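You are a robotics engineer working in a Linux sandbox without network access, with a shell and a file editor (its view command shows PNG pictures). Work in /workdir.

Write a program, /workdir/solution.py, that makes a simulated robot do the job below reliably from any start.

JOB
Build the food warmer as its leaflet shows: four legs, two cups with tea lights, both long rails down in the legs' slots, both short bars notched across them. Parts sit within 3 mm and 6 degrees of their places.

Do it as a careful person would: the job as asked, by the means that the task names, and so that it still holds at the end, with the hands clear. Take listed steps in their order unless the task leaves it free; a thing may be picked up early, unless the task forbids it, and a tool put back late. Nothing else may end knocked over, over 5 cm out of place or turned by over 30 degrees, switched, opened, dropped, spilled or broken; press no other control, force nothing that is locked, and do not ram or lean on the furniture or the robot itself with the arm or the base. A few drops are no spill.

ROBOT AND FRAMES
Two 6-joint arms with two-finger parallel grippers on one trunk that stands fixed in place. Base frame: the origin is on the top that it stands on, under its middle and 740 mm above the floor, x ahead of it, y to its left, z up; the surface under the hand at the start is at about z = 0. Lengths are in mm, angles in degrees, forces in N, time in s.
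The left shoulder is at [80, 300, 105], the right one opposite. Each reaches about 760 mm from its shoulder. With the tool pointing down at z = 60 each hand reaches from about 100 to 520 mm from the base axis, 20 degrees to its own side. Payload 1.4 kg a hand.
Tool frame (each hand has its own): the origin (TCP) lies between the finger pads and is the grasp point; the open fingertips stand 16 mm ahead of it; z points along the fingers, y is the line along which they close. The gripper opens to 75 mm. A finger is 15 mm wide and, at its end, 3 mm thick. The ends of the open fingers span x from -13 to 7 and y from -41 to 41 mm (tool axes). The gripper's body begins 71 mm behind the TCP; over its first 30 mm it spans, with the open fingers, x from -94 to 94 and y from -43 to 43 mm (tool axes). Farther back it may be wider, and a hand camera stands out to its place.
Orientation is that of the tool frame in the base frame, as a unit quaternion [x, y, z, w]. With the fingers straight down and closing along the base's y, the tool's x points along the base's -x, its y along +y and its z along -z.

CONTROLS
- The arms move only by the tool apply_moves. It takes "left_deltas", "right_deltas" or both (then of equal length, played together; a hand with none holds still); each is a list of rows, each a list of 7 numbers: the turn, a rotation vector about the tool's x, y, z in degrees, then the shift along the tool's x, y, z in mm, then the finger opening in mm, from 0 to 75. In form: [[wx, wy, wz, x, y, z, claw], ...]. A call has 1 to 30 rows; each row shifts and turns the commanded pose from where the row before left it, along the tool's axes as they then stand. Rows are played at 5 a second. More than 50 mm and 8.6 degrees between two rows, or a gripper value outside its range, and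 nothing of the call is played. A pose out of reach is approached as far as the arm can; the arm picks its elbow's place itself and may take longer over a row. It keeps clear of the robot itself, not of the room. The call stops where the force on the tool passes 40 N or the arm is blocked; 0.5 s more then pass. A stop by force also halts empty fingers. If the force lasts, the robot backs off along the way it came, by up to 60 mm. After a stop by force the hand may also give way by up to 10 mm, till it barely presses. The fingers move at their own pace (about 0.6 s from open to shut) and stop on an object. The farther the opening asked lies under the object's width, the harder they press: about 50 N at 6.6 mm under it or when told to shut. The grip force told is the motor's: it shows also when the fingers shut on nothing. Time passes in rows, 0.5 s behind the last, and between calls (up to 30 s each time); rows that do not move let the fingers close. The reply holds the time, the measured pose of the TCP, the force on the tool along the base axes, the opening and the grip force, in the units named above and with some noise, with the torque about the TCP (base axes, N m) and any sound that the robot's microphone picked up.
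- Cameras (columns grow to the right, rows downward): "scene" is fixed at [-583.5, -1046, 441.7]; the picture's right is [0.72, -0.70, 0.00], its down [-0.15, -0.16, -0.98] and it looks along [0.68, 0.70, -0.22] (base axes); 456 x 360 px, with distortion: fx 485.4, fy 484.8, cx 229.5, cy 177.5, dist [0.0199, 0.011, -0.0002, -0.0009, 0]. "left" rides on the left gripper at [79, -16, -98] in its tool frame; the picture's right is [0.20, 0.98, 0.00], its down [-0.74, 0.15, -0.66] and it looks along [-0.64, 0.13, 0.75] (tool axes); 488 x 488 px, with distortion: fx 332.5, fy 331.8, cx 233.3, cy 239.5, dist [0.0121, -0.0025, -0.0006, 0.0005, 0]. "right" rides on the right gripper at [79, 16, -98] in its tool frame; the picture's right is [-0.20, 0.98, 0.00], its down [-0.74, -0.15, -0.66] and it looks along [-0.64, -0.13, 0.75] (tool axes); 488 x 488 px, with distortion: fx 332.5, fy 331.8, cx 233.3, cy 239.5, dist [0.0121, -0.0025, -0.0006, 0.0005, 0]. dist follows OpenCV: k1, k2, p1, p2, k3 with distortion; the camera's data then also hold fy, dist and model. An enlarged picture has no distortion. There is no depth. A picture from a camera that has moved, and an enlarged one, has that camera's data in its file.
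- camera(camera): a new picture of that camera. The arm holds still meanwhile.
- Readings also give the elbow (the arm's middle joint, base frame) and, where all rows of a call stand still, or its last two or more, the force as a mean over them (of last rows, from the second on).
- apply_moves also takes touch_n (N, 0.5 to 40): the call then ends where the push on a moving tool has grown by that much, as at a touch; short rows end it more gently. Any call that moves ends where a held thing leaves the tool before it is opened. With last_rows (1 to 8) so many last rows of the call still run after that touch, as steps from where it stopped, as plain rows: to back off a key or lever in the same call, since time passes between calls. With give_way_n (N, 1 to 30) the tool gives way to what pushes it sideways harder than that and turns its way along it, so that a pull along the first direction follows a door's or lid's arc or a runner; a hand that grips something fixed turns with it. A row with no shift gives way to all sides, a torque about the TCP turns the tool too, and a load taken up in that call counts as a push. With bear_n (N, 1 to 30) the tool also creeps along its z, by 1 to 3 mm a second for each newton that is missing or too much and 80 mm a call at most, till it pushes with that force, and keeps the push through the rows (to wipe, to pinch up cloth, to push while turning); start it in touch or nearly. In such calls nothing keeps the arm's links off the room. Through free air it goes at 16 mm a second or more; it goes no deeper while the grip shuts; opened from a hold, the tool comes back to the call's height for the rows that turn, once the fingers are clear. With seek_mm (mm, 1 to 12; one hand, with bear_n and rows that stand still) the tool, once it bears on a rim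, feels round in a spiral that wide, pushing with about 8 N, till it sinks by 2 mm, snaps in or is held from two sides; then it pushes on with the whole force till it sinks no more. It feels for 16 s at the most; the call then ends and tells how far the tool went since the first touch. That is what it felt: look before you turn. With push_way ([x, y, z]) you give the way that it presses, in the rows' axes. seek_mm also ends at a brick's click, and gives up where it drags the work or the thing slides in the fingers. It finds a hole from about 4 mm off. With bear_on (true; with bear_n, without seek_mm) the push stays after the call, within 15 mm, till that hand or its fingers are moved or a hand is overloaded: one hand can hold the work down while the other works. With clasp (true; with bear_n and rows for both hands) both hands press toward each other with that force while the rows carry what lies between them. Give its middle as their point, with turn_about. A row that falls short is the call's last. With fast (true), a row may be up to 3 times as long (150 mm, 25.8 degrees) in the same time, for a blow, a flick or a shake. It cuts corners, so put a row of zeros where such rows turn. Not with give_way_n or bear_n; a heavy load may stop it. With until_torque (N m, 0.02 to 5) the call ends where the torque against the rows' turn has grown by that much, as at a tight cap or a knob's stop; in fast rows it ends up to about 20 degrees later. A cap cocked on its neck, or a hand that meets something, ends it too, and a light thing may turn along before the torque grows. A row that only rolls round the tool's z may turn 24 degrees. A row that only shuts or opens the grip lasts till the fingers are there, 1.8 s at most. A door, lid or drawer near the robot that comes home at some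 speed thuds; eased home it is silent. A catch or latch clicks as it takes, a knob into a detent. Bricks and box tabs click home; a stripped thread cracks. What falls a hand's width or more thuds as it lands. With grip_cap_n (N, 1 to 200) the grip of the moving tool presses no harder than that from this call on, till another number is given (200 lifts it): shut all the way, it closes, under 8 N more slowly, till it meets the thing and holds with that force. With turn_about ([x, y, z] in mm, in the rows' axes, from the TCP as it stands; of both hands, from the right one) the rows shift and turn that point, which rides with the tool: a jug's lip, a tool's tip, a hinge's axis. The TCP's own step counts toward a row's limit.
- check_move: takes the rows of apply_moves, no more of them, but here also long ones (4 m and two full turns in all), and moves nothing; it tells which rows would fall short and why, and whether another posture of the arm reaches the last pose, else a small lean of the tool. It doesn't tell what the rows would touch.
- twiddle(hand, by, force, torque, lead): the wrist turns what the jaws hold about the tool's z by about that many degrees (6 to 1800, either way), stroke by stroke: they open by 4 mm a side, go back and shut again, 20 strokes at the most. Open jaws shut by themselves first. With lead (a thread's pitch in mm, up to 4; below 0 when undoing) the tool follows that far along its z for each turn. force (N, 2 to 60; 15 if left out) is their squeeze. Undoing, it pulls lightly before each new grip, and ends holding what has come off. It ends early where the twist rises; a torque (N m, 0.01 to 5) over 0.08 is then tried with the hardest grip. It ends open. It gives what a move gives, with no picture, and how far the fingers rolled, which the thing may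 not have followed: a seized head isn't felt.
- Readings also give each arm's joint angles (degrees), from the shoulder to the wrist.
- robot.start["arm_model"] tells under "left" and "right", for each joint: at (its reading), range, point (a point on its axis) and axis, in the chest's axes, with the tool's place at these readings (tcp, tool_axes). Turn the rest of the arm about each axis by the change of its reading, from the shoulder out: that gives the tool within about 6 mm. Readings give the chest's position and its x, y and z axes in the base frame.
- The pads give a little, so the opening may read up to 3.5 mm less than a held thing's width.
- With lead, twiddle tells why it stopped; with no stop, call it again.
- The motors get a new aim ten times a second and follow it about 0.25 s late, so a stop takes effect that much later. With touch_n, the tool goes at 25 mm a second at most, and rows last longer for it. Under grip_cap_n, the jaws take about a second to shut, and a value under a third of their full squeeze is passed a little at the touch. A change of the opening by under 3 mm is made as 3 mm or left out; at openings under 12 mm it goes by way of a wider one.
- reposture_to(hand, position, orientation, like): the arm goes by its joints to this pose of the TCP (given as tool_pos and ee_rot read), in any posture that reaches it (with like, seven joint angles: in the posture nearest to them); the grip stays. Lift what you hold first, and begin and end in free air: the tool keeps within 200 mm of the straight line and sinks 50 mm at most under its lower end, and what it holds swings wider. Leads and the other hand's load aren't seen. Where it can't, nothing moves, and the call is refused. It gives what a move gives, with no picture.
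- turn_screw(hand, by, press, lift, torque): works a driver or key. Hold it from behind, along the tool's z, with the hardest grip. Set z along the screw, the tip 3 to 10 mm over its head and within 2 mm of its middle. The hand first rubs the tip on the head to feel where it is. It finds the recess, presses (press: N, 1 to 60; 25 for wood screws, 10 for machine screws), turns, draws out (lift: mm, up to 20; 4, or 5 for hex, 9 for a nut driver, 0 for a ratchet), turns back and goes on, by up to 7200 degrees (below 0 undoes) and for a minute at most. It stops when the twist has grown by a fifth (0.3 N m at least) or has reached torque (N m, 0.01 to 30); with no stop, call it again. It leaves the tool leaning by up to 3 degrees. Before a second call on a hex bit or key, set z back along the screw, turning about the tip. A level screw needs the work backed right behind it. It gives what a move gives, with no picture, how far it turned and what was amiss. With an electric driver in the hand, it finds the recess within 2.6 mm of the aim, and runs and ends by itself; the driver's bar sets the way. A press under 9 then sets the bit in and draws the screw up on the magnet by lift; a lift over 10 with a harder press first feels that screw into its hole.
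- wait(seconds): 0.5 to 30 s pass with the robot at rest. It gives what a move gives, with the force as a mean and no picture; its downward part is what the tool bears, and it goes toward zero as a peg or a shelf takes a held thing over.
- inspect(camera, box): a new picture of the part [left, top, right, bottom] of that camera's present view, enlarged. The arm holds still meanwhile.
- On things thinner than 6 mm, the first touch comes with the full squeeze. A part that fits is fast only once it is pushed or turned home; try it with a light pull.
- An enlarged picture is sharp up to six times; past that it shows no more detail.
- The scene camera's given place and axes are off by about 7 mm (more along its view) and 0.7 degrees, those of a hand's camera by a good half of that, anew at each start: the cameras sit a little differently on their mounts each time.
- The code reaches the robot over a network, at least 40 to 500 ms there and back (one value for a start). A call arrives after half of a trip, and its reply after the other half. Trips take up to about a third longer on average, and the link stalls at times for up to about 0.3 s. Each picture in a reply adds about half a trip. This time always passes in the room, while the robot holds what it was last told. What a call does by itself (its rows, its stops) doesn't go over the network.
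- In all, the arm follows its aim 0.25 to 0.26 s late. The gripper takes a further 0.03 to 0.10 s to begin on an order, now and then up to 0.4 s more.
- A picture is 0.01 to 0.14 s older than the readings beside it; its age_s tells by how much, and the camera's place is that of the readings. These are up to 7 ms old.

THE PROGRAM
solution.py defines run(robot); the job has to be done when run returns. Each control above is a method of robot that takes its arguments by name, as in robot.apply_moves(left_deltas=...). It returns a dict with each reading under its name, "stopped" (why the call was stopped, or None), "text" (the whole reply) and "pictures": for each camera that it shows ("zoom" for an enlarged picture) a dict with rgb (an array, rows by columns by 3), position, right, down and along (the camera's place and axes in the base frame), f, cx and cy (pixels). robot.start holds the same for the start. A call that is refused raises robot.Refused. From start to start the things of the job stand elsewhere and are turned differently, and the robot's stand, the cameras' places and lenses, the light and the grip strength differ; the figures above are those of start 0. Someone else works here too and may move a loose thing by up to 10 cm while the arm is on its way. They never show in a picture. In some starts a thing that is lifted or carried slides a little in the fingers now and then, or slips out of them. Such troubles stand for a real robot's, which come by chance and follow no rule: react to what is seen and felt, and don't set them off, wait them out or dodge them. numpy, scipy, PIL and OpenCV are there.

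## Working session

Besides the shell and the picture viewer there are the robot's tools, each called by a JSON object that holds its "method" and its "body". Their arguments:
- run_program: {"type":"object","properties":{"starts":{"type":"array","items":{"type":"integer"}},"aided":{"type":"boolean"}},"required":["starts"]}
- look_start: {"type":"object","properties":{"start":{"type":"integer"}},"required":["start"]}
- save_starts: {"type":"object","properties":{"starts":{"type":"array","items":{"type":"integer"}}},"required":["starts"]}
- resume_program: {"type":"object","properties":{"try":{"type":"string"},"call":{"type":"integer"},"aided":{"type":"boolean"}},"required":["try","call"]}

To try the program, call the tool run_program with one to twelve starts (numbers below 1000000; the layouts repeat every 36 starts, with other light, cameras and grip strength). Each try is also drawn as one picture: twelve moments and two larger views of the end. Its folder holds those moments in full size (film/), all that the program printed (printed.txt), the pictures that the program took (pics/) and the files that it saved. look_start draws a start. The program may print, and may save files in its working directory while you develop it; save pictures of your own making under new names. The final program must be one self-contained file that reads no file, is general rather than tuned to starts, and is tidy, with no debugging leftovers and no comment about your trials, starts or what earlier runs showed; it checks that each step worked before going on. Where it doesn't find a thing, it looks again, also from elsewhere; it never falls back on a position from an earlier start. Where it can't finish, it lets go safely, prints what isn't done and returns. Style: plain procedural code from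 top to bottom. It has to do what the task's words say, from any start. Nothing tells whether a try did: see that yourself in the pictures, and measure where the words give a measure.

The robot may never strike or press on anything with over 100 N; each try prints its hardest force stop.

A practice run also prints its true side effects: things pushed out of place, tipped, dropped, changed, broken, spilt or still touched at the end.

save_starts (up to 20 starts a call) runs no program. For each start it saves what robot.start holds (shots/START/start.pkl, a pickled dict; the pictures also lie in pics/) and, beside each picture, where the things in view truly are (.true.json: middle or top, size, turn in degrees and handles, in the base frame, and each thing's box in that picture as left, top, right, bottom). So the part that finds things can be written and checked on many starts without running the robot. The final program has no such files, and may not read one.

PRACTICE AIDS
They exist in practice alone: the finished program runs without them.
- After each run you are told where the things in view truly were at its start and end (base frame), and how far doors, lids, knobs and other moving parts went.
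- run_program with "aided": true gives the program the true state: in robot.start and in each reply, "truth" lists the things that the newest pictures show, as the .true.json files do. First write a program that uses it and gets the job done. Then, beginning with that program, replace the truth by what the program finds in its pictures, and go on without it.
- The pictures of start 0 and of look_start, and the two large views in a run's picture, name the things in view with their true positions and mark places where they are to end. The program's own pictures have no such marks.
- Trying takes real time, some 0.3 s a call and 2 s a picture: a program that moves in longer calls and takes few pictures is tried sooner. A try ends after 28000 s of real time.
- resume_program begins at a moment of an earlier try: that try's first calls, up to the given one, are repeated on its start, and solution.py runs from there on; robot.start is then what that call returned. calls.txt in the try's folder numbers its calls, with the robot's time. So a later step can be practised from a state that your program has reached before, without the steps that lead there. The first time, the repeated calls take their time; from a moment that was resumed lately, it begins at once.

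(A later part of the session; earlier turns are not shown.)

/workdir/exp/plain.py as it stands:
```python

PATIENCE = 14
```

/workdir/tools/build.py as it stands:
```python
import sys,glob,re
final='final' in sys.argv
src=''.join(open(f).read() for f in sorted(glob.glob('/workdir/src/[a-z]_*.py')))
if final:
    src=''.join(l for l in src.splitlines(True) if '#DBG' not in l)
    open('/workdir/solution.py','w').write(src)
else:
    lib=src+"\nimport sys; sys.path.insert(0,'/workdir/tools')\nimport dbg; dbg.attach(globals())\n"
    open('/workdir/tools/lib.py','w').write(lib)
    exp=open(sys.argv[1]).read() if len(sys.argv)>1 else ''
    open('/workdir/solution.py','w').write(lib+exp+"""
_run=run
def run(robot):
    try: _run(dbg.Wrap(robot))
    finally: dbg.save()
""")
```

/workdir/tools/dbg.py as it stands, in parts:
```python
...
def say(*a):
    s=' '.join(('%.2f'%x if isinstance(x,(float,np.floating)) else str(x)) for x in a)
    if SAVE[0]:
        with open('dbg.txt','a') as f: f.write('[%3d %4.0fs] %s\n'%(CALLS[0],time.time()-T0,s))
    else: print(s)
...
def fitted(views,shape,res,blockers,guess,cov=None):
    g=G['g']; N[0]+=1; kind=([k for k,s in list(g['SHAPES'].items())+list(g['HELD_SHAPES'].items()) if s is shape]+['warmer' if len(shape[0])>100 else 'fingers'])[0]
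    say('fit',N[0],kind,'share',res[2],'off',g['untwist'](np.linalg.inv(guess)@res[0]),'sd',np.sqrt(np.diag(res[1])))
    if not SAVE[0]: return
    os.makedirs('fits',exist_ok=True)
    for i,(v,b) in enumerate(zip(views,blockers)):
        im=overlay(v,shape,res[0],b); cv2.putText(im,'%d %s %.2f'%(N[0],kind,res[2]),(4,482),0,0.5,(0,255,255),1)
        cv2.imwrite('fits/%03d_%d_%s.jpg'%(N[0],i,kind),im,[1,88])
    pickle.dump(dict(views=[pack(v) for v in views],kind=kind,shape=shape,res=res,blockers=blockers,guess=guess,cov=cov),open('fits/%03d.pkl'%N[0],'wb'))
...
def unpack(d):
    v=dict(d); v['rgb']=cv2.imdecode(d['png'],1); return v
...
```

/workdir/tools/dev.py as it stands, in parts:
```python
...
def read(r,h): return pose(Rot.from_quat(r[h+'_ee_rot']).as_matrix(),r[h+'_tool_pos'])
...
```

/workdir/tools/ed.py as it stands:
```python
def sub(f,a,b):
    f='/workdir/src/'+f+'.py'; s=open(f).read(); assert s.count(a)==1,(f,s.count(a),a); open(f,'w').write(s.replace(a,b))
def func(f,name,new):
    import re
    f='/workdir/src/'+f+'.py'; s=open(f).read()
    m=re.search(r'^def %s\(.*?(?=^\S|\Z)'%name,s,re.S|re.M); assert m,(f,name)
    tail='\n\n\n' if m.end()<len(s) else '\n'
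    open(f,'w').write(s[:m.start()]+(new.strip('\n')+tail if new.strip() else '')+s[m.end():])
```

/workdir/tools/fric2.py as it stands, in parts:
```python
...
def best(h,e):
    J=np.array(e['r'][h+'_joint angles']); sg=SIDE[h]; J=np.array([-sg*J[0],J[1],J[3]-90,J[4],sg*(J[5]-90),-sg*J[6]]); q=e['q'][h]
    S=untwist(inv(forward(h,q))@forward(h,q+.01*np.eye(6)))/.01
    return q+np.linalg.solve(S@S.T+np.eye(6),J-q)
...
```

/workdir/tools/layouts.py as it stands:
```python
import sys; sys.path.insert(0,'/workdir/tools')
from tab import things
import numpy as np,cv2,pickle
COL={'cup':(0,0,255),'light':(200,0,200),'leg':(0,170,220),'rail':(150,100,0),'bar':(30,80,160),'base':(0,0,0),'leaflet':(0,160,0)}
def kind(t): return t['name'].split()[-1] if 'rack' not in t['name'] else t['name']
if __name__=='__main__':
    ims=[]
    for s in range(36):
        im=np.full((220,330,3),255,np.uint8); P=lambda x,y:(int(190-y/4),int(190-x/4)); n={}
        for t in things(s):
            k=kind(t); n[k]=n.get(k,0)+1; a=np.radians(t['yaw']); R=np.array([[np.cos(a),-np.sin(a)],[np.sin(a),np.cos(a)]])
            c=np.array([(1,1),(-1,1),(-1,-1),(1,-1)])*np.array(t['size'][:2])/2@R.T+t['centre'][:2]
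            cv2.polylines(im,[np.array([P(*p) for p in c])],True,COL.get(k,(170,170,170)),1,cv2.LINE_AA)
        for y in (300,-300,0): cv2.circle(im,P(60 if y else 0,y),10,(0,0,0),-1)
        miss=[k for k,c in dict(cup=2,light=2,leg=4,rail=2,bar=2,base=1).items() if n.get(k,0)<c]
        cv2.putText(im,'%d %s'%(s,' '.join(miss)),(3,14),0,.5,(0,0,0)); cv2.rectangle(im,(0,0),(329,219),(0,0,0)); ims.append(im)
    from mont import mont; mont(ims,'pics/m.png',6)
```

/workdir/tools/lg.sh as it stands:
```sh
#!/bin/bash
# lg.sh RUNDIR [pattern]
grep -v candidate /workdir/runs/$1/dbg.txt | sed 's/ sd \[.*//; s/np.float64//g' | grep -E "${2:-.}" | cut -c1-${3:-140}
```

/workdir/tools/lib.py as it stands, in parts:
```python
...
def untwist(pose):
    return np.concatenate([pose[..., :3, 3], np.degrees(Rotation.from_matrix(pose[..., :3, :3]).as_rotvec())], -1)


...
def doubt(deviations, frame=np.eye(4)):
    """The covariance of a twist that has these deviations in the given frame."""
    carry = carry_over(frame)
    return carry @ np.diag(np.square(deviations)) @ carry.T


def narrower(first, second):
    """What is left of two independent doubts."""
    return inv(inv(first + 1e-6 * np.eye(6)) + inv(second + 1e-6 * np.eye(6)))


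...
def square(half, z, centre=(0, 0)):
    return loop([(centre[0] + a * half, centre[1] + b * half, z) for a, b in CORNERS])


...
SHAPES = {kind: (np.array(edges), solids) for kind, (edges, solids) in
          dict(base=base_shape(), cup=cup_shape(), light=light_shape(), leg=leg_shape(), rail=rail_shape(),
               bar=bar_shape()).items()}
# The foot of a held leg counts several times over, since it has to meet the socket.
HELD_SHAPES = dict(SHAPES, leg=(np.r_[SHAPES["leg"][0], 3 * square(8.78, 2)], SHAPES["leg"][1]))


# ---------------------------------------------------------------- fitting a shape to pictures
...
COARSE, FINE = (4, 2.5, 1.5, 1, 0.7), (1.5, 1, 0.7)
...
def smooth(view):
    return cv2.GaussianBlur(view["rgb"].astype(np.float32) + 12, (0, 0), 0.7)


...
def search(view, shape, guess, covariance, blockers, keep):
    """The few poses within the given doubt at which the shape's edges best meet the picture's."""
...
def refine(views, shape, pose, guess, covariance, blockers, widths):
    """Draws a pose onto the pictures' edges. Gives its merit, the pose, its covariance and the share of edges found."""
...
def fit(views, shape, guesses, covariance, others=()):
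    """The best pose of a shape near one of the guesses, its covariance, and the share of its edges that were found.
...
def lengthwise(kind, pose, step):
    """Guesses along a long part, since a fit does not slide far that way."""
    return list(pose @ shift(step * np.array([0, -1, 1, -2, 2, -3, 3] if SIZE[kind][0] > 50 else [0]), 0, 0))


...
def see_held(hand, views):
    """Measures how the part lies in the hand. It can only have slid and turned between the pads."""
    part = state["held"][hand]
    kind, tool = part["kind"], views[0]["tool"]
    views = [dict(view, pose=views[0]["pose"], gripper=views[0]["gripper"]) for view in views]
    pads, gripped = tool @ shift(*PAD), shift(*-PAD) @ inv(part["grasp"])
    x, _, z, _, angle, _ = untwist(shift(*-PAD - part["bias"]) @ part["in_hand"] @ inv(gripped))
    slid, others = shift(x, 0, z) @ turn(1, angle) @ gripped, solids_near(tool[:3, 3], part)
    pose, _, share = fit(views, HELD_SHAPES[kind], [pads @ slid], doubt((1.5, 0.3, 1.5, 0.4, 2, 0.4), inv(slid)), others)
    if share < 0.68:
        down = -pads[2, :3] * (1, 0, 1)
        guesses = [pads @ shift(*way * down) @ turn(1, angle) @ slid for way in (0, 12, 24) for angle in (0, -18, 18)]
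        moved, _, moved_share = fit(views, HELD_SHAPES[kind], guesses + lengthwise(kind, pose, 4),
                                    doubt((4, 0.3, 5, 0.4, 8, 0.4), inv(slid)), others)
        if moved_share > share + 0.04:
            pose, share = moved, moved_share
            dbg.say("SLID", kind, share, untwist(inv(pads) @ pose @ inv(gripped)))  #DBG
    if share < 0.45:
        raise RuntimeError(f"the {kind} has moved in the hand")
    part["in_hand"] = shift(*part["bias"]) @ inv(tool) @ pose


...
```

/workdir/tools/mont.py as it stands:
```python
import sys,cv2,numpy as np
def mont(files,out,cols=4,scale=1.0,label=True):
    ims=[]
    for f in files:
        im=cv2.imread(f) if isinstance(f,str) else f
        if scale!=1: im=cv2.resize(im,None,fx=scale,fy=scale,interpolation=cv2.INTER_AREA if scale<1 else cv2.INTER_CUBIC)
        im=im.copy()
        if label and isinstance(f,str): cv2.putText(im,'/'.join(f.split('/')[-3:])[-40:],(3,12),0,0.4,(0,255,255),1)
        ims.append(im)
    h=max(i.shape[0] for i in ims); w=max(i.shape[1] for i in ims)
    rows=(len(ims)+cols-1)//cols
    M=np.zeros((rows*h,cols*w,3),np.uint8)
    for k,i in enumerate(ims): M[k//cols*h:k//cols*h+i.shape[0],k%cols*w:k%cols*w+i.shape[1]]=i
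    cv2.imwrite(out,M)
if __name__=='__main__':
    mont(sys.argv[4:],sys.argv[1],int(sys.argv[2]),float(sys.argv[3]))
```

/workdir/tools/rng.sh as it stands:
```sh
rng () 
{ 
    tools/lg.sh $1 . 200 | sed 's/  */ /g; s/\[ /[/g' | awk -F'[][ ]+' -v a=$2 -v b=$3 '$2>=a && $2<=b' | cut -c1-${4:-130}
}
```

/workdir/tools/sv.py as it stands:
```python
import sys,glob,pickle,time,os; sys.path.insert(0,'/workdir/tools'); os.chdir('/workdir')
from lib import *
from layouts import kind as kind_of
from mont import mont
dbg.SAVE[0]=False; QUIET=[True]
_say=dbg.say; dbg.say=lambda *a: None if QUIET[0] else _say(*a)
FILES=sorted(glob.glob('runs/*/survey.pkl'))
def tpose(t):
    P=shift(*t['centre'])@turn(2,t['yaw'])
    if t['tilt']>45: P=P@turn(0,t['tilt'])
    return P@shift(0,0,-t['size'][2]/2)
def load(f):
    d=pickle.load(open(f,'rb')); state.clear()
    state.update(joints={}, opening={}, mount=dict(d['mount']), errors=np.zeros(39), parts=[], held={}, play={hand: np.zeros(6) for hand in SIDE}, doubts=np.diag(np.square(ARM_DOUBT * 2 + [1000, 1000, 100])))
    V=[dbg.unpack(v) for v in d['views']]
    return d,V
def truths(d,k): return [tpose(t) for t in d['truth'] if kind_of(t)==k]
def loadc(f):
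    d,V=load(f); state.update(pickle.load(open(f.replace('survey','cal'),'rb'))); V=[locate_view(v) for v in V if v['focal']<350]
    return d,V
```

```bash
cd /workdir && python tools/build.py exp/plain.py; cat > tools/t42.py <<'EOF'
from sv import *
import re, lib
np.set_printoptions(precision=0,suppress=True,linewidth=170)
def merits(views,shape,guesses,covariance,blockers):
    views = [dict(view, image=smooth(view), maps={}) for view in views]; best=[]
    for guess in guesses:
        results = [(0, guess, covariance / 25, 0)]
        for count, view in enumerate(views):
            results = [refine(views[:count + 1], shape, start, guess, covariance, blockers, widths)
                       for _, pose, spread, _ in results for scope, widths in ((25, FINE), (400, FINE if count else COARSE))
                       for start in search(view, shape, pose, narrower(scope * spread, 2 * covariance), blockers[count], 1)]
            results = sorted(results, key=lambda result: -result[0])[:1]
        best.append(results[0])
    return best
if __name__=='__main__':
  for run in sys.argv[1:]:
    L=open(f'runs/{run}/dbg.txt').read().split('\n'); ns=[]
    for i,l in enumerate(L[:-1]):
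        m=re.search(r'fit (\d+) (bar|rail) share',l)
        if m and 'warmer' in L[i+1]: ns.append(int(m[1]))
    for n in ns[::2]:
        d=pickle.load(open(f'runs/{run}/fits/{n:03d}.pkl','rb')); V=[dbg.unpack(v) for v in d['views']]; t=time.time()
        R=merits(V,d['shape'],lengthwise(d['kind'],d['guess'],4),d['cov'],d['blockers'])
        print(run,n,d['kind'],'%.0fs'%(time.time()-t),' '.join('%+.1f:%.0f/%.2f'%(untwist(inv(d['guess'])@r[1])[0],r[0]-R[0][0],r[3]) for r in R),'m0 %.0f'%R[0][0],flush=True)
EOF
(python tools/t42.py 030_start43 030_start48 > /tmp/a.txt 2>&1 & python tools/t42.py 030_start41 028_start4 028_start17 > /tmp/b.txt 2>&1; wait); cat /tmp/a.txt /tmp/b.txt | cut -c5-
```

```text
start43 382 rail 3s +0.6:0/0.71 -0.1:-9/0.70 +2.9:-10/0.72 -0.8:-34/0.69 +9.3:-108/0.54 -9.5:-51/0.58 +12.3:-136/0.48 m0 261
start43 386 rail 3s -0.6:0/0.73 -1.1:-1/0.73 +5.5:-93/0.56 -1.5:-25/0.72 +11.0:-127/0.47 -10.5:-29/0.59 +11.8:-118/0.48 m0 237
start43 503 rail 4s -0.3:0/0.73 -0.6:-3/0.74 +2.2:-38/0.70 -1.7:-30/0.74 +5.7:-137/0.54 -10.2:-73/0.61 +10.8:-178/0.47 m0 308
start43 507 rail 4s -0.6:0/0.79 -0.7:-10/0.80 +2.6:-63/0.72 -0.9:-35/0.84 +3.2:-94/0.71 -9.9:-89/0.62 +11.0:-185/0.49 m0 311
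start43 571 bar 4s -0.3:0/0.81 -0.3:-13/0.80 -0.3:-15/0.80 -0.4:-55/0.80 +0.2:-85/0.77 -0.4:-130/0.80 +0.3:-161/0.77 m0 371
start43 587 bar 3s -0.5:0/0.83 -4.3:10/0.83 +3.7:4/0.82 -8.2:23/0.83 +4.0:-3/0.82 -11.7:36/0.83 +11.7:-53/0.65 m0 229
start43 591 bar 3s -0.5:0/0.88 -4.5:14/0.88 +4.4:9/0.88 -8.5:30/0.89 +4.6:4/0.88 -11.4:44/0.88 +11.6:-58/0.68 m0 249
start43 595 bar 3s -0.2:0/0.87 -4.0:14/0.88 +5.9:7/0.86 -7.6:27/0.88 +6.1:8/0.86 -11.0:43/0.87 +13.4:-61/0.68 m0 250
start43 599 bar 3s -0.1:0/0.87 -4.0:13/0.88 +6.6:8/0.86 -7.3:27/0.87 +6.7:12/0.86 -11.2:40/0.87 +13.5:-69/0.65 m0 253
start43 603 bar 3s +0.0:0/0.87 -3.9:15/0.87 +7.7:6/0.86 -7.2:24/0.86 +8.0:10/0.84 -10.9:41/0.85 +14.4:-76/0.61 m0 257
start43 607 bar 3s -0.9:0/0.86 -4.5:7/0.86 +6.6:-12/0.79 -7.9:21/0.86 +6.7:-2/0.80 -11.7:32/0.85 +6.7:-14/0.80 m0 257
start43 612 bar 3s +0.0:0/0.87 -3.4:6/0.87 +7.2:-4/0.82 -7.8:24/0.87 +7.2:2/0.82 -10.5:39/0.85 +7.3:-10/0.82 m0 263
start43 616 bar 3s -0.2:0/0.86 -3.4:5/0.87 +7.5:-2/0.80 -7.3:19/0.85 +7.6:5/0.80 -10.6:42/0.85 +7.6:-9/0.80 m0 264
start43 620 bar 4s +0.1:0/0.84 -3.5:-2/0.85 +7.8:-13/0.78 -7.5:16/0.83 +7.8:-3/0.78 -10.9:35/0.83 +8.9:-55/0.67 m0 264
start43 624 bar 4s +0.1:0/0.82 -0.0:-11/0.82 +7.7:32/0.80 -7.0:9/0.82 +7.7:43/0.80 -10.9:27/0.81 +7.8:30/0.80 m0 261
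start43 629 bar 4s +0.1:0/0.79 +0.1:-14/0.79 +7.6:-198/0.46 -7.9:-85/0.77 +7.7:-186/0.46 -8.2:-98/0.76 +7.8:-209/0.46 m0 331
start43 633 bar 4s -0.1:0/0.86 +0.1:1/0.84 +9.5:-176/0.50 -7.9:-36/0.80 +10.3:-165/0.50 -8.7:-52/0.78 +13.2:-278/0.31 m0 270
start48 480 rail 3s +2.2:0/0.73 +2.1:-23/0.74 +7.6:-173/0.50 -4.8:-86/0.62 +8.2:-152/0.52 -7.7:-89/0.61 +15.0:-225/0.41 m0 297
start48 484 rail 3s -0.8:0/0.74 -0.9:-8/0.75 +4.7:-138/0.59 -7.5:-60/0.64 +5.2:-140/0.59 -10.1:-62/0.63 +7.9:-165/0.50 m0 270
start48 543 rail 4s -0.3:0/0.75 -2.0:-78/0.64 +1.8:-2/0.78 -3.0:-133/0.60 +2.1:-22/0.78 -10.7:-169/0.47 +2.4:-66/0.77 m0 278
start48 554 bar 3s -1.0:0/0.79 -1.1:-8/0.79 -1.0:-22/0.79 -1.1:-44/0.79 -1.0:-69/0.79 -1.1:-109/0.79 -1.0:-142/0.79 m0 333
start48 566 bar 2s +1.1:0/0.86 -3.1:-9/0.84 +5.0:-14/0.83 -8.3:-11/0.81 +7.0:-25/0.78 -12.7:-11/0.81 +10.0:-39/0.70 m0 219
start48 570 bar 2s -0.1:0/0.87 -4.4:-8/0.83 +4.7:-20/0.80 -7.6:-14/0.81 +7.8:-31/0.74 -12.7:-11/0.82 +11.5:-39/0.72 m0 228
start41 530 rail 3s -0.6:0/0.72 -0.9:-6/0.72 +5.2:-117/0.52 -1.4:-35/0.72 +7.1:-120/0.52 -10.4:-58/0.59 +11.5:-189/0.42 m0 279
start41 535 rail 3s -0.4:0/0.79 -0.7:-9/0.78 +1.5:-89/0.65 -1.0:-36/0.78 +8.4:-142/0.53 -10.2:-61/0.63 +9.0:-150/0.54 m0 290
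start41 547 rail 3s -0.2:0/0.71 -0.4:-11/0.71 +0.0:-17/0.70 -0.7:-50/0.71 +8.6:-154/0.50 -10.3:-66/0.61 +9.0:-181/0.49 m0 282
start41 616 bar 3s +1.9:0/0.78 -5.2:0/0.84 +2.0:4/0.78 -5.4:-5/0.84 +2.0:-11/0.78 -12.5:11/0.85 +14.0:-106/0.49 m0 207
start41 620 bar 3s -0.0:0/0.79 -0.1:-8/0.79 +0.0:-8/0.79 -7.6:-6/0.84 +8.5:-83/0.55 -12.0:-1/0.86 +13.5:-131/0.43 m0 218
start41 632 bar 2s -0.7:0/0.83 -1.8:-11/0.80 -0.7:-13/0.82 -8.0:-7/0.84 +6.7:-30/0.71 -12.1:1/0.84 +14.0:-54/0.66 m0 198
start41 636 bar 3s +0.1:0/0.84 -1.0:-14/0.81 +0.0:-8/0.84 -8.0:-5/0.86 +7.4:-29/0.73 -12.0:5/0.87 +13.3:-48/0.69 m0 204
start4 334 rail 3s -0.7:0/0.84 -1.0:1/0.84 +6.4:-93/0.73 -1.2:-25/0.84 +6.7:-99/0.72 -10.2:-101/0.62 +12.3:-113/0.70 m0 346
start4 338 rail 3s +0.0:0/0.79 -0.2:-9/0.79 +0.4:-16/0.79 -0.5:-44/0.79 +7.4:-91/0.68 -9.6:-91/0.59 +9.8:-105/0.69 m0 317
start4 342 rail 3s +0.1:0/0.79 -0.3:-5/0.80 +0.4:-18/0.79 -7.4:-82/0.61 +7.3:-100/0.67 -7.8:-95/0.61 +9.8:-109/0.69 m0 318
start4 353 rail 3s -0.2:0/0.77 -0.5:-8/0.78 +0.0:-17/0.77 -7.9:-64/0.61 +0.4:-56/0.75 -8.1:-71/0.61 +13.2:-124/0.55 m0 280
start4 357 rail 3s -0.3:0/0.77 -0.5:-6/0.77 -0.1:-14/0.77 -0.8:-34/0.77 +0.2:-51/0.76 -8.5:-85/0.60 +11.3:-131/0.53 m0 280
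start4 368 bar 3s +0.0:0/0.72 -0.0:-4/0.73 +0.1:-3/0.73 -0.0:-37/0.73 +7.8:-105/0.54 -9.8:-118/0.49 +7.6:-126/0.53 m0 220
start4 379 bar 3s +0.3:0/0.78 +0.3:-14/0.77 +0.4:-14/0.77 +0.1:-45/0.77 +8.8:-123/0.54 -6.7:-118/0.64 +8.9:-135/0.54 m0 243
start4 383 bar 3s +0.3:0/0.78 +0.2:-11/0.78 +0.5:-12/0.78 +0.1:-40/0.77 +6.4:-83/0.59 -6.7:-97/0.64 +10.3:-124/0.50 m0 218
start17 324 rail 4s +0.0:0/0.52 -0.0:-3/0.52 +0.0:-2/0.52 +0.0:-11/0.52 -0.0:-10/0.52 +0.0:-24/0.52 +0.0:-24/0.52 m0 265
start17 330 rail 5s +0.0:0/0.57 +0.0:-2/0.57 +0.0:-2/0.57 -0.0:-10/0.57 +0.0:-11/0.57 +0.0:-25/0.57 +0.0:-25/0.57 m0 334
start17 344 rail 4s +0.3:0/0.68 +0.3:-2/0.67 +0.4:-2/0.67 +0.3:-8/0.68 +5.6:-187/0.44 +0.3:-16/0.67 +6.0:-197/0.43 m0 250
start17 348 rail 4s +0.6:0/0.70 -0.0:-8/0.70 +0.7:-6/0.70 -0.3:-38/0.69 +6.8:-98/0.52 -9.4:-28/0.62 +10.9:-248/0.37 m0 266
start17 352 rail 4s -0.7:0/0.73 -1.1:-7/0.73 +0.9:-76/0.61 -7.6:-32/0.63 +5.8:-119/0.51 -10.3:-27/0.63 +6.7:-148/0.49 m0 262
start17 357 rail 4s -0.1:0/0.73 -0.5:-9/0.73 +1.7:-82/0.60 -6.9:-29/0.64 +6.9:-124/0.50 -9.9:-28/0.63 +9.0:-205/0.40 m0 264
start17 370 bar 4s +0.8:0/0.71 +0.7:-16/0.71 +0.8:-18/0.71 +0.7:-65/0.70 +1.3:-69/0.70 +0.7:-139/0.71 +1.6:-133/0.71 m0 321
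start17 376 bar 4s +0.8:0/0.74 +0.0:-37/0.72 +0.8:-12/0.74 -0.0:-87/0.72 +0.9:-54/0.74 -0.0:-179/0.72 +0.9:-134/0.74 m0 389
start17 380 bar 3s -0.9:0/0.75 -0.9:-12/0.74 -0.9:-24/0.74 -1.0:-49/0.72 -0.8:-74/0.74 -0.9:-108/0.74 -0.8:-161/0.72 m0 301
start17 393 bar 3s -0.6:0/0.74 -0.6:-16/0.74 -0.6:-11/0.74 -0.7:-65/0.74 -0.5:-54/0.74 -0.7:-139/0.74 -0.5:-120/0.74 m0 331
start17 404 bar 4s -0.1:0/0.73 -0.1:-32/0.72 -0.0:-35/0.72 -0.2:-82/0.72 -0.1:-86/0.73 -1.3:-177/0.70 -0.0:-181/0.73 m0 413
start17 408 bar 3s +0.2:0/0.78 +0.2:-13/0.79 +0.2:-8/0.79 +0.2:-60/0.79 +0.2:-50/0.79 +0.2:-140/0.77 +0.0:-131/0.75 m0 347
```

```bash
cd /workdir && cat > tools/t43.py <<'EOF'
from t42 import *
ENDS={k:(SHAPES[k][0][np.abs(SHAPES[k][0][:,3]-SHAPES[k][0][:,0])<4],SHAPES[k][1]) for k in ('rail','bar')}
if __name__=='__main__':
  for run in sys.argv[2:]:
    L=open(f'runs/{run}/dbg.txt').read().split('\n'); ns=[]
    for i,l in enumerate(L[:-1]):
        m=re.search(r'fit (\d+) (bar|rail) share',l)
        if m and sys.argv[1] in L[i+1]: ns.append((int(m[1]),L[i+1].split(')')[-1] if sys.argv[1]=='sight' else ''))
    for n,txt in ns[::2] if sys.argv[1]!='sight' else ns:
        d=pickle.load(open(f'runs/{run}/fits/{n:03d}.pkl','rb')); V=[dbg.unpack(v) for v in d['views']]; t=time.time(); P=d['res'][0]
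        R=merits(V,ENDS[d['kind']],lengthwise(d['kind'],P,4),doubt((2,.2,.3,.1,.2,.1)),d['blockers'])
        seen=[];out=[]
        for r in [R[0]]+sorted(R,key=lambda r:-r[0]):
            x=untwist(inv(P)@r[1])[0]
            if all(abs(x-o)>1.5 for o in seen): seen.append(x); out.append('%+.1f:%.0f/%.2f'%(x,r[0],r[3]))
        print(run[4:],n,d['kind'],'%.1fs'%(time.time()-t),' '.join(out[:3]),txt,flush=True)
EOF
(python tools/t43.py warmer 030_start43 030_start48 > /tmp/a.txt 2>&1 & python tools/t43.py warmer 030_start41 028_start4 028_start17 > /tmp/b.txt 2>&1; wait); cat /tmp/a.txt /tmp/b.txt;  (python tools/t43.py sight 030_start43 030_start48 > /tmp/a.txt 2>&1 & python tools/t43.py sight 030_start41 028_start17 > /tmp/b.txt 2>&1; wait); cat /tmp/a.txt /tmp/b.txt
```

```text
start43 382 rail 2.3s -0.0:67/0.61 +9.0:8/0.33 +6.6:4/0.31 
start43 386 rail 2.4s +0.1:60/0.62 +6.1:10/0.34 +9.4:6/0.32 
start43 503 rail 2.7s +0.0:93/0.59 +4.6:19/0.38 
start43 507 rail 2.6s -0.1:109/0.74 +4.7:25/0.40 
start43 571 bar 3.1s -0.0:250/0.77 
start43 587 bar 0.9s +0.0:-30/0.00 +4.2:14/0.57 +12.1:3/0.27 
start43 591 bar 0.9s +0.0:-30/0.00 +4.7:18/0.69 -10.8:2/0.22 
start43 595 bar 1.1s -0.0:-30/0.00 +6.4:21/0.67 +13.5:3/0.30 
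start43 599 bar 1.2s +0.0:-30/0.00 +7.2:23/0.66 -11.5:3/0.28 
start43 603 bar 1.3s +0.0:-30/0.00 +8.0:30/0.61 +14.2:5/0.31 
start43 607 bar 1.4s +7.4:38/0.69 -10.2:2/0.25 -6.6:1/0.16 
start43 612 bar 1.2s +7.1:28/0.63 -10.6:3/0.28 -3.4:1/0.15 
start43 616 bar 1.3s +6.1:25/0.64 +7.7:29/0.55 -10.7:3/0.28 
start43 620 bar 1.4s -0.0:14/0.61 +7.5:32/0.57 +5.5:22/0.61 
start43 624 bar 1.8s +7.6:77/0.69 -0.7:17/0.66 -6.6:3/0.28 
start43 629 bar 2.8s +0.0:131/0.74 -8.3:28/0.69 +6.8:9/0.32 
start43 633 bar 2.5s +0.0:95/0.83 -7.9:29/0.71 +7.0:12/0.34 
start48 480 rail 2.4s -0.0:104/0.62 +5.0:-1/0.31 
start48 484 rail 2.4s -0.0:93/0.62 +5.0:24/0.39 
start48 543 rail 2.7s -0.1:75/0.57 -5.0:3/0.32 -10.6:-6/0.30 
start48 554 bar 2.9s -0.0:249/0.77 
start48 566 bar 1.0s +7.8:4/0.37 -14.1:7/0.41 +14.6:7/0.36 
start48 570 bar 1.1s +2.0:5/0.30 +10.6:13/0.41 +6.8:9/0.39 
start41 530 rail 2.2s -0.1:91/0.67 +4.7:10/0.36 +6.5:5/0.31 
start41 535 rail 2.3s -0.0:84/0.66 +6.0:17/0.36 +4.4:11/0.34 
start41 547 rail 2.6s +0.0:110/0.62 +5.4:-9/0.28 
start41 616 bar 1.4s -0.0:18/0.47 -7.6:10/0.59 +9.6:-8/0.25 
start41 620 bar 1.5s -0.0:23/0.51 +9.0:-5/0.26 -12.0:-30/0.00 
start41 632 bar 0.9s +0.0:16/0.56 +7.4:4/0.29 +19.8:-16/0.23 
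start41 636 bar 0.9s +0.0:13/0.51 +7.3:12/0.39 -8.0:-30/0.00 
start4 334 rail 1.6s +0.0:76/0.70 
start4 338 rail 1.7s +0.0:67/0.67 
start4 342 rail 1.7s +0.0:68/0.67 -7.5:13/0.28 
start4 353 rail 1.9s +0.0:61/0.63 -9.4:-7/0.27 
start4 357 rail 2.0s +0.0:65/0.61 
start4 368 bar 2.5s -0.0:120/0.66 +13.5:27/0.37 
start4 379 bar 2.3s -0.1:112/0.68 
start4 383 bar 2.3s +0.1:88/0.68 
start17 324 rail 3.0s -0.0:214/0.52 
start17 330 rail 3.3s -0.0:291/0.59 
start17 344 rail 2.2s -0.0:47/0.50 +6.8:-14/0.26 
start17 348 rail 2.5s +0.0:47/0.50 +6.1:-14/0.26 +12.8:-58/0.19 
start17 352 rail 2.3s -0.1:47/0.50 +6.5:-8/0.29 
start17 357 rail 2.4s -0.1:45/0.50 +6.2:-5/0.30 
start17 370 bar 2.8s -0.0:293/0.72 
start17 376 bar 2.9s -0.8:324/0.72 
start17 380 bar 2.7s -0.1:290/0.76 
start17 393 bar 2.9s -0.0:305/0.75 
start17 404 bar 3.1s +0.0:399/0.75 
start17 408 bar 2.9s +0.0:348/0.80 
start43 379 rail 2.0s +0.1:91/0.67  e[-1. -1.  1.] y0 t0
start43 381 rail 2.0s -0.0:80/0.52  e[ 0. -3. -1.] y0 t1
start43 393 rail 2.1s -0.0:109/0.67 +10.1:17/0.42  e[-1. -1. -1.] y0 t0
start43 395 rail 2.1s -0.1:118/0.67  e[-3. -1. -0.] y0 t1
start43 440 rail 2.5s +0.1:193/0.73  e[ 0. -2. -2.] y-1 t53
start43 442 rail 2.7s +0.1:244/0.73  e[-0. -2. -1.] y-1 t53
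start43 498 rail 1.8s +0.0:91/0.68  e[-1.  1.  1.] y-0 t1
start43 500 rail 2.0s +0.1:90/0.66  e[ 0.  3. -0.] y-1 t1
start43 513 bar 2.1s -0.1:140/0.72  e[ 0. -3. -2.] y-0 t1
start43 515 bar 2.4s -0.1:154/0.71  e[ 0. -2. -1.] y-0 t0
start43 566 bar 1.7s +0.2:119/0.64 +7.1:57/0.45  e[-0. -3. -1.] y0 t1
start43 568 bar 2.1s -0.2:158/0.70 -6.2:33/0.44  e[-0. -3. -1.] y0 t1
start43 579 bar 2.0s +0.0:136/0.70  e[ 0. -2. -3.] y0 t91
start43 581 bar 2.2s -0.0:147/0.74  e[-1. -2. -3.] y-0 t90
start43 584 bar 1.0s +0.0:69/0.79  e[ 1. -1. -0.] y-0 t28
start43 586 bar 1.0s +0.2:53/0.63 +2.1:42/0.64 -1.6:39/0.63  e[-2. -3.  0.] y-0 t28
start48 477 rail 2.0s -0.0:117/0.81 +9.6:64/0.56  e[-0. -0.  0.] y0 t2
start48 479 rail 2.4s +0.0:105/0.65  e[ 1. -1.  1.] y0 t0
start48 490 rail 1.8s +0.1:82/0.66  e[-1. -3.  1.] y0 t0
start48 492 rail 1.9s +0.1:113/0.68  e[ 0. -1. -0.] y0 t0
start48 530 rail 1.9s +0.0:129/0.64  e[ 0. -2. -0.] y-0 t91
start48 532 rail 2.0s +0.0:139/0.62  e[ 0. -3. -1.] y-0 t91
start48 535 rail 1.7s -0.0:87/0.61  e[-1.  1. -1.] y-1 t53
start48 537 rail 1.9s -0.1:83/0.57  e[ 4. -3.  2.] y-0 t54
start48 549 bar 1.9s -0.0:181/0.74  e[ 0. -2. -0.] y0 t1
start48 551 bar 2.2s -0.2:173/0.69  e[-1. -1. -1.] y0 t1
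start48 563 bar 0.9s -0.0:46/0.69 +15.7:-0/0.29  e[-1. -3.  1.] y1 t0
start48 565 bar 1.2s -0.1:43/0.66  e[-1. -3.  1.] y0 t1
start41 527 rail 2.3s -0.2:96/0.55 +6.5:51/0.45  e[ 2. -0.  2.] y0 t4
start41 529 rail 2.2s +0.1:96/0.61 +13.9:-17/0.28  e[ 2. -2.  0.] y-0 t4
start41 542 rail 2.1s +1.9:63/0.57 -0.4:50/0.58 +6.7:28/0.41  e[-1. -3.  1.] y-0 t0
start41 544 rail 2.1s +0.2:83/0.56 +6.4:6/0.36  e[-1. -2.  0.] y0 t1
start41 555 bar 1.8s -0.0:109/0.69  e[ 0. -4. -1.] y-0 t1
start41 557 bar 1.9s -0.0:75/0.57 +5.8:26/0.38  e[-1. -4. -0.] y-1 t1
start41 613 bar 1.0s +0.1:45/0.70  e[-1.  1.  1.] y-0 t1
start41 615 bar 1.0s +0.2:51/0.66  e[-3.  2. -1.] y-1 t2
start41 629 bar 1.1s +0.1:25/0.68 -2.6:16/0.36 -6.1:13/0.34  e[ 1. -1. -1.] y-0 t1
start41 631 bar 1.1s +0.0:51/0.76  e[ 1. -1. -2.] y-0 t1
start17 320 rail 2.1s +0.2:74/0.49  e[ 0. -1.  1.] y-0 t0
start17 322 rail 3.1s +0.1:197/0.51 -9.7:-16/0.27  e[-1. -1.  0.] y-0 t0
start17 340 rail 1.8s +0.1:100/0.67 -9.2:81/0.53  e[-2. -4.  3.] y-0 t1
start17 342 rail 2.1s +0.2:50/0.43  e[-1. -2.  1.] y-0 t0
start17 364 bar 2.1s +0.0:214/0.65 +13.4:91/0.46  e[1. 0. 3.] y-0 t1
start17 366 bar 2.3s -0.0:357/0.71  e[-1.  1.  2.] y0 t0
start17 387 bar 2.1s -0.4:196/0.71 +3.1:74/0.53  e[ 1.  6. -1.] y-0 t1
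start17 389 bar 2.6s -0.1:418/0.76  e[-1.  4.  1.] y-0 t0
start17 398 bar 2.0s +0.1:308/0.79  e[ 1. -3.  0.] y0 t32
start17 400 bar 2.4s +0.3:386/0.72  e[ 1. -3.  0.] y0 t32
```

```bash
cd /workdir && python - <<'EOF'
import sys; sys.path.insert(0,'tools')
from ed import *
sub('b_models','''3 * square(8.78, 2)], SHAPES["leg"][1]))
''','''3 * square(8.78, 2)], SHAPES["leg"][1]))
ENDS = {kind: (edges[np.abs(edges[:, 3] - edges[:, 0]) < 4], solids) for kind, (edges, solids) in SHAPES.items() if kind in ("rail", "bar")}
''')
sub('i_look','''    pose, _, share = fit(views, HELD_SHAPES[kind], [pads @ slid], doubt((1.5, 0.3, 1.5, 0.4, 2, 0.4), inv(slid)), others)
''','''    covariance = doubt((1.5, 0.3, 1.5, 0.4, 2, 0.4), inv(slid))
    pose, _, share = fit(views, HELD_SHAPES[kind], [pads @ slid], covariance, others)
''')
sub('i_look','''        moved, _, moved_share = fit(views, HELD_SHAPES[kind], guesses + lengthwise(kind, pose, 4),
                                    doubt((4, 0.3, 5, 0.4, 8, 0.4), inv(slid)), others)
''','''        moved, _, moved_share = fit(views, HELD_SHAPES[kind], guesses, doubt((4, 0.3, 5, 0.4, 8, 0.4), inv(slid)), others)
''')
sub('i_look','''    if share < 0.45:
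        raise RuntimeError(f"the {kind} has moved''','''    if kind in ENDS:
        moved, _, ends_share = fit(views, ENDS[kind], lengthwise(kind, pose, 4), doubt((2, 0.2, 0.3, 0.1, 0.2, 0.1)), others)
        if norm(moved[:3, 3] - pose[:3, 3]) > 2:
            moved, _, moved_share = fit(views, HELD_SHAPES[kind], [moved], covariance, others)
            dbg.say("ENDS", kind, ends_share, share, moved_share, untwist(inv(pose) @ moved))  #DBG
            if ends_share > 0.55 or moved_share > share + 0.04:
                pose, share = moved, moved_share
    if share < 0.45:
        raise RuntimeError(f"the {kind} has moved''')
EOF
sed -i "s/list(g\['HELD_SHAPES'\].items()) if/list(g['HELD_SHAPES'].items())+[('ends',s) for s in g['ENDS'].values()] if/" tools/dbg.py; grep -n "ends" tools/dbg.py | cut -c1-80
tools/lg.sh 030_start45 "TROUBLE|DROP|SLID|PUT|detours" 170 | head -40; tools/lg.sh 030_start48 "TROUBLE|DROP|SLID|PUT|detours" 170 | head -40;  tools/lg.sh 030_start41 "TROUBLE|DROP|SLID|PUT|detours|clearing" 170 | head -40
```

```text
21:    g=G['g']; N[0]+=1; kind=([k for k,s in list(g['SHAPES'].items())+list(g['
[267  633s] DROP leg left [321.77 187.32 149.6 ] [317.4, 188.7, 185.1]
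[267  633s] TROUBLE the left arm did not get through: FORCED the held thing left the tool
[284  673s] TROUBLE a leg does not sit in its place
[304  740s] DROP leg left [303.66 352.45  59.34] [318.1, 283.7, 144.8]
[304  740s] TROUBLE the left arm did not get through: FORCED the held thing left the tool
[330  820s] DROP leg left [361.7  363.86   8.64] [366.6, 358.1, 114.8]
[330  820s] TROUBLE the left arm did not get through: FORCED the held thing left the tool
[382  934s] detours leg [('left', (15.6))]
[395  958s] DROP leg left [332.89 156.02  44.35] [359.6, 141.7, 108.0]
[395  958s] TROUBLE the left arm did not get through: FORCED the held thing left the tool
[408 1013s] detours leg [('left', (16.5))]
[472 1165s] detours leg [('left', (21.5))]
[477 1178s] detours leg [('left', (21.1))]
[480 1189s] detours leg [('left', (23.5))]
[511 1258s] PUT DOWN leg 0.79 [ 183.59 -196.      0.     -0.     -0.   -104.93]
[517 1271s] TROUBLE a leg cannot be brought to its place as it was held
[ 92  282s] TROUBLE the left arm did not get through: stopped in row 9 (left hand): the held thing left the tool; the commanded pose is now the measured one
[193  512s] DROP light left [273.69   3.42  72.68] [268.2, 1.1, 106.0]
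[193  512s] TROUBLE the left arm did not get through: FORCED the held thing left the tool
[208  551s] TROUBLE a light does not sit in its place
[238  603s] TROUBLE the fingers missed a light
[324  767s] DROP leg left [379.99 216.85  76.36] [382.6, 130.6, 168.7]
[324  767s] TROUBLE the left arm did not get through: FORCED the held thing left the tool
[355  858s] SLID leg 0.84 [ 4.35  0.15 15.26 -0.87  2.14  0.07]
[443 1052s] detours leg [('left', (19.8))]
[550 1266s] DROP rail right [ 400.17 -271.68   39.96] [402.6, -288.4, 139.3]
[550 1266s] TROUBLE the right arm did not get through: FORCED the held thing left the tool
[565 1318s] detours rail [('right', (16.4))]
[606 1441s] SLID rail 0.72 [ 0.44  0.39 -0.48 -0.09  0.04  0.41]
[131  346s] TROUBLE the left arm did not get through: stopped in row 12 (left hand): the held thing left the tool; the commanded pose is now the measured one
[251  596s] DROP leg left [395.45 364.    11.07] [393.9, 361.0, 111.5]
[251  596s] TROUBLE the left arm did not get through: FORCED the held thing left the tool
[410  917s] DROP leg left [485.84 316.43 131.59] [409.0, 269.7, 215.2]
[410  917s] TROUBLE the left arm did not get through: FORCED the held thing left the tool
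[423  972s] detours leg [('left', (39.0))]
[457 1050s] DROP leg right [243.22 161.92 199.6 ] [253.3, 162.9, 235.5]
[457 1050s] TROUBLE the right arm did not get through: FORCED the held thing left the tool
[465 1065s] clearing leg 11
[475 1088s] PUT DOWN leg 2.69 [264.39 387.78  12.36 -23.97  98.47  81.75]
[663 1480s] DROP bar left [ 159.04 -128.41  130.62] [288.4, 36.5, 179.4]
[663 1480s] TROUBLE the left arm did not get through: FORCED the held thing left the tool
```

```bash
cd /workdir && source tools/rng.sh; rng 030_start45 395 560 150 | grep -v "settle\|travel\|candidate\| fit \|stroke\|hover" | cut -c1-150 | head -90
```

```text
[395 958s] DROP leg left [332.89 156.02 44.35] [359.6, 141.7, 108.0]
[395 958s] TROUBLE the left arm did not get through: FORCED the held thing left the tool
[395 958s] CK 395 placed 6 held [('left', 'leg')]
[399 963s] CK 399 placed 6 held []
[408 1011s] PARTS cup(210,95) e[0. 2. 0.] y0 t0 cup(242,169) e[0. 3. 0.] y0 t0 light(210,95) e[-0. 2. 0.] y0 t0 light(243,169) e[-0. 3. 0.] y0 t0 leg(
[408 1011s] jobs leg []
[408 1013s] detours leg [('left', (16.5))]
[411 1028s] sight 0.73 leg(315,266) e[1. 3. 1.] y11 t87
[414 1033s] sight 0.73 leg(315,267) e[1. 4. 2.] y-48 t90
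[417 1036s] gripped leg 17.60
[418 1038s] CK 418 placed 6 held [('left', 'leg')]
[426 1058s] sight 0.70 leg(172,-5) e[-0. 7. 2.] y-1 t63
[429 1064s] sight 0.67 leg(171,-5) e[-1. 7. -0.] y-3 t63
[432 1070s] gripped leg 17.90
[438 1085s] CK 438 placed 6 held [('right', 'leg')]
[463 1139s] down 0 [0.75 -0.63 7.32 0.1 0.03 -0.28]
[464 1141s] down 0 [0.59 -0.63 0.49 0.02 -0.12 -0.17]
[466 1145s] PASSED leg 22 height -0.02 [0.02 0.19 -0.03 0.25 -0.08 -0.05]
[472 1158s] CHECK leg 0.69 [0.15 0.24 0.02 0.16 0.13 -0.05] free 0.70 [-0.05 0.28 0. 0.19 0.28 -0.06]
[472 1158s] CK 472 placed 7 held []
[472 1158s] jobs leg []
[472 1165s] detours leg [('left', (21.5))]
[477 1177s] sight 0.57 leg(365,136) e[-0. 2. 1.] y86 t91
[477 1177s] CK 477 placed 7 held []
[477 1177s] jobs leg []
[477 1178s] detours leg [('left', (21.1))]
[480 1187s] sight 0.72 leg(365,137) e[-0. 3. -0.] y0 t89
[480 1187s] CK 480 placed 7 held []
[480 1187s] jobs leg []
[480 1189s] detours leg [('left', (23.5))]
[483 1196s] sight 0.80 leg(363,137) e[-2. 3. 2.] y0 t89
[486 1201s] sight 0.79 leg(364,137) e[-1. 3. 1.] y0 t90
[488 1204s] gripped leg 17.60
[489 1207s] CK 489 placed 7 held [('left', 'leg')]
[499 1231s] sight 0.63 leg(228,33) e[-0. 2. 1.] y1 t53
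[502 1237s] sight 0.76 leg(228,32) e[-0. 1. 1.] y1 t53
[504 1242s] gripped leg 17.80
[511 1257s] CK 511 placed 7 held [('right', 'leg')]
[511 1258s] PUT DOWN leg 0.79 [183.59 -196. 0. -0. -0. -104.93]
[517 1271s] TROUBLE a leg cannot be brought to its place as it was held
[517 1271s] CK 517 placed 7 held []
[517 1271s] jobs leg [('left', 7, (5.9))]
[524 1282s] sight 0.69 leg(182,-192) e[1. 3. 1.] y2 t1
[527 1288s] sight 0.72 leg(180,-191) e[-1. 4. 2.] y-0 t1
[531 1293s] gripped leg 17.70
[532 1295s] CK 532 placed 7 held [('left', 'leg')]
[551 1330s] down 0 [0.25 -1.23 10.45 -0.05 0.1 -0.01]
[552 1332s] down 0 [0.21 -0.7 2.31 -0.13 0.04 0.14]
[553 1333s] down 0 [-0.01 -0.97 -0.39 -0.07 0.02 -0.34]
[555 1338s] PASSED leg 22 height -0.13 [1.4 -0.18 -0.17 -0.11 -0.31 -0.6 ]
```

```bash
cd /workdir && cat tools/sumr.py; python tools/sumr.py 030; cat exp/drops.py exp/plain.py exp/res.py; cat src/d_arm.py
```

```text
import sys,re,glob,collections,numpy as np
C=collections.defaultdict(list); bad=[]
for pat in sys.argv[1:]:
  for d in sorted(glob.glob(f'runs/{pat}_start*')):
    n=0; seq=[]; q=None
    for l in open(d+'/dbg.txt'):
        if 'gripped' in l: n=0; seq=[]
        if 'travel' in l and not seq: q=l.split('[')[-1].strip()[:-1].split(); hand=l.split('travel ')[1][0]
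        m=re.search(r'PASSED (\w+) (\S+) height (\S+) \[(.*)\]',l)
        if m: n+=1; seq.append('%s/%.0f'%(m[3],float(m[4].split()[2]))); kind=m[1]
        if n and ('CHECK' in l or 'CK' in l and 'held []' in l):
            C[kind].append(n)
            if n>1: bad.append((kind,d[5:],l[1:4],hand,np.array(q,float).round().astype(int).tolist(),seq))
            n=0; seq=[]
for k,v in C.items(): print(k,len(v),sorted(collections.Counter(v).items()))
for b in sorted(bad): print(*b)
cup 12 [(1, 12)]
light 11 [(1, 11)]
leg 20 [(1, 20)]
rail 10 [(1, 10)]
bar 10 [(1, 9), (9, 1)]
bar 030_start43 872 r [49, 22, -25, 71, -24, 44] ['10.28/10', '11.16/11', '11.43/11', '13.51/13', '11.03/11', '11.58/11', '12.70/12', '11.95/11', '-0.14/-0']

PATIENCE = 16
dbg.HAZARD[:] = 1, 4

PATIENCE = 14


def run(robot):
    import glob, os
    best = []
    for f in glob.glob("/workdir/runs/*/ck/*.pkl"):
        n = int(os.path.basename(f)[:4]); d = os.path.dirname(os.path.dirname(f))
        if os.path.exists(d + "/calls.txt"):
            t = [float(l.split()[1]) for l in open(d + "/calls.txt") if l.split()[0] == str(n)]
            if t: best.append((round(abs(t[0] - robot.start["time"]), 1), -os.path.getmtime(f), f))
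    print(min(best))
    dbg.restore(robot, min(best)[2])
    work()


# ---------------------------------------------------------------- readings and calibration

BACKLASH = np.array([0.16, 0.03, 0.03, 0.07, 0.1, 0.1])
DRAG, SAG = np.array([0.5, 1.4, 1.1, 1.2, 1.05, 0.75]), np.array([0, -0.3, -0.25, 0, 0, 0])
LOAD_SAG = {kind: np.array([0, -1, -1, -1, 0, 0]) * sag for kind, sag in dict(cup=0, light=0, leg=0.45, rail=0.65, bar=0.45).items()}
ARM_DOUBT = [15, 8, 4, 0.5, 0.6, 0.01] + [0.6, 0.9, 0.9, 3, 2.5, 3] + [0.7] * 3 + [0.2] * 3


def track(hand, pose):
    """Keeps the joint angles for a reading of the tool's pose, and the play that their change has taken up."""
    joints = inverse(hand, pose)
    play_left = state["play"][hand] - joints + state["joints"].get(hand, joints)
    state["joints"][hand], state["play"][hand] = joints, play_left.clip(-BACKLASH, BACKLASH)


def angles(hand):
    """The joint readings, corrected for the play that has been taken up."""
    return state["joints"][hand] + state["play"][hand]


def note(reply):
    """Keeps the readings of a reply."""
    for hand in SIDE:
        pose = shift(*reply[hand + "_tool_pos"])
        pose[:3, :3] = Rotation.from_quat(reply[hand + "_ee_rot"]).as_matrix()
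        track(hand, pose)
        state["opening"][hand] = reply[hand + "_opening"]
    dbg.noted(reply)  #DBG
    return reply


def camera_pose(picture):
    pose = shift(*picture["position"])
    pose[:3, :3] = Rotation.from_matrix(np.c_[picture["right"], picture["down"], picture["along"]]).as_matrix()
    return pose


def arm_errors(hand, errors=None):
    """How an arm's foot, joints and tool lie off their readings, out of the vector of all that is calibrated."""
    errors = state["errors"] if errors is None else errors
    foot, offsets, tool = np.split(errors[:18] if hand == "left" else errors[18:36], 3)
    origin = shift(60, 300 * SIDE[hand], 0)
    return origin @ twist(foot) @ inv(origin), offsets, twist(tool)


def true_pose(hand, joints=None, errors=None):
    """Where the tool truly is at these readings, or now."""
    foot, offsets, tool = arm_errors(hand, errors)
    return foot @ forward(hand, (angles(hand) if joints is None else joints) + offsets) @ tool


def readings_for(hand, pose):
    """What the joints read when the tool truly is at this pose."""
    foot, offsets, tool = arm_errors(hand)
    return inverse(hand, inv(foot) @ pose @ inv(tool)) - offsets


def base_pose(errors=None):
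    x, y, yaw = (state["errors"] if errors is None else errors)[36:]
    return shift(x, y, 0) @ turn(2, yaw)


def begin(robot):
    state.clear()
    state.update(robot=robot, random=np.random.default_rng(0), parts=[], fixtures=[], racks=[], held={}, last_seen={},
                 given_up=[], tried=[], adrift={}, joints={}, opening={}, errors=np.r_[np.zeros(36), 380, 0, 0])
    for name, value in dict(play=np.zeros(6), sag=SAG, drag=DRAG, claw=75.0).items():
        state[name] = dict.fromkeys(SIDE, value)
    note(robot.start)
    mounts = {hand: inv(true_pose(hand)) @ camera_pose(robot.start["pictures"][hand]) for hand in SIDE}
    # The wrists may be some degrees off their readings, but the fingertips start within a few mm of theirs.
    doubts = np.diag(np.square(ARM_DOUBT * 2 + [0] * 3))
    slopes = np.hstack([[(true_pose(hand, errors=0.01 * row) - true_pose(hand))[:3, 3] / 0.01 for row in np.eye(39)] for hand in SIDE]).T
    doubts -= doubts @ slopes.T @ inv(slopes @ doubts @ slopes.T + 2.5 ** 2 * np.eye(6)) @ slopes @ doubts
    state.update(aim=dict(state["joints"]), mount=dict(mounts), given_mount=mounts, doubts=doubts)


def photo(hand):
    return make_view(state["robot"].camera(camera=hand)["pictures"][hand], hand)


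def close_up(view, points, margin=12):
    """An enlarged picture of the part of a view that holds these points."""
    size = view["rgb"].shape[0]
    uv = pixels(view, np.asarray(points, float)).clip(0, size)
    half = np.clip(np.ptp(uv, axis=0).max() / 2 + margin, size / 10, size / 2 - 1)
    middle = ((uv.min(0) + uv.max(0)) / 2).clip(half + 0.5, size - half - 0.5)
    reply = state["robot"].inspect(camera=view["hand"], box=np.r_[middle - half, middle + half].round(1).tolist())
    return make_view(reply["pictures"]["zoom"], view["hand"])


def calibrate_mount(hand, views):
    """Finds where a hand's camera sits from how it sees the fingers against the brightest backgrounds."""
    views = sorted(views, key=lambda view: -np.percentile(view["rgb"][150:300], 35))[:5]
    tool, mount = views[0]["tool"], state["mount"][hand]
    views = [dict(view, pose=tool @ mount, gripper=[]) for view in views]
    seen, _, share = fit(views, finger_shape(views[0]["opening"]), [tool], doubt((3.5, 3.5, 3.5, 0.3, 0.3, 0.3), mount))
    if share > 0.4:
        state["mount"][hand] = inv(seen) @ tool @ mount


def base_sighting(view, errors):
    return inv(true_pose(view["hand"], view["joints"], errors) @ state["mount"][view["hand"]]) @ base_pose(errors)


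def sighting_model(view, errors):
    """Where the base should be in the camera's frame, and how that changes with each calibrated number."""
    expected = base_sighting(view, errors)
    changed = np.array([base_sighting(view, errors + 0.01 * row) for row in np.eye(39)])
    return expected, untwist(inv(expected) @ changed).T / 0.01


def play_doubt(view, pose):
    """What the play in the joints leaves open about a thing at this pose."""
    return doubt((0.6, 0.6, 0.6, 0.2, 0.2, 0.2), inv(pose) @ view["tool"])


def base_doubt(view):
    slopes = sighting_model(view, state["errors"])[1]
    return slopes @ state["doubts"] @ slopes.T + play_doubt(view, base_pose())


def learn_from_base(view, seen, covariance):
    """One step of an iterated Kalman filter for the arm's errors and the base's place."""
    measured, noise = inv(view["pose"]) @ seen, 4 * covariance + play_doubt(view, seen)
    before = errors = state["errors"]
    for _ in range(3):
        expected, slopes = sighting_model(view, errors)
        gain = state["doubts"] @ slopes.T @ inv(slopes @ state["doubts"] @ slopes.T + noise)
        errors = before + gain @ (untwist(inv(expected) @ measured) + slopes @ (errors - before))
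    state.update(errors=errors, doubts=state["doubts"] - gain @ slopes @ state["doubts"])
```

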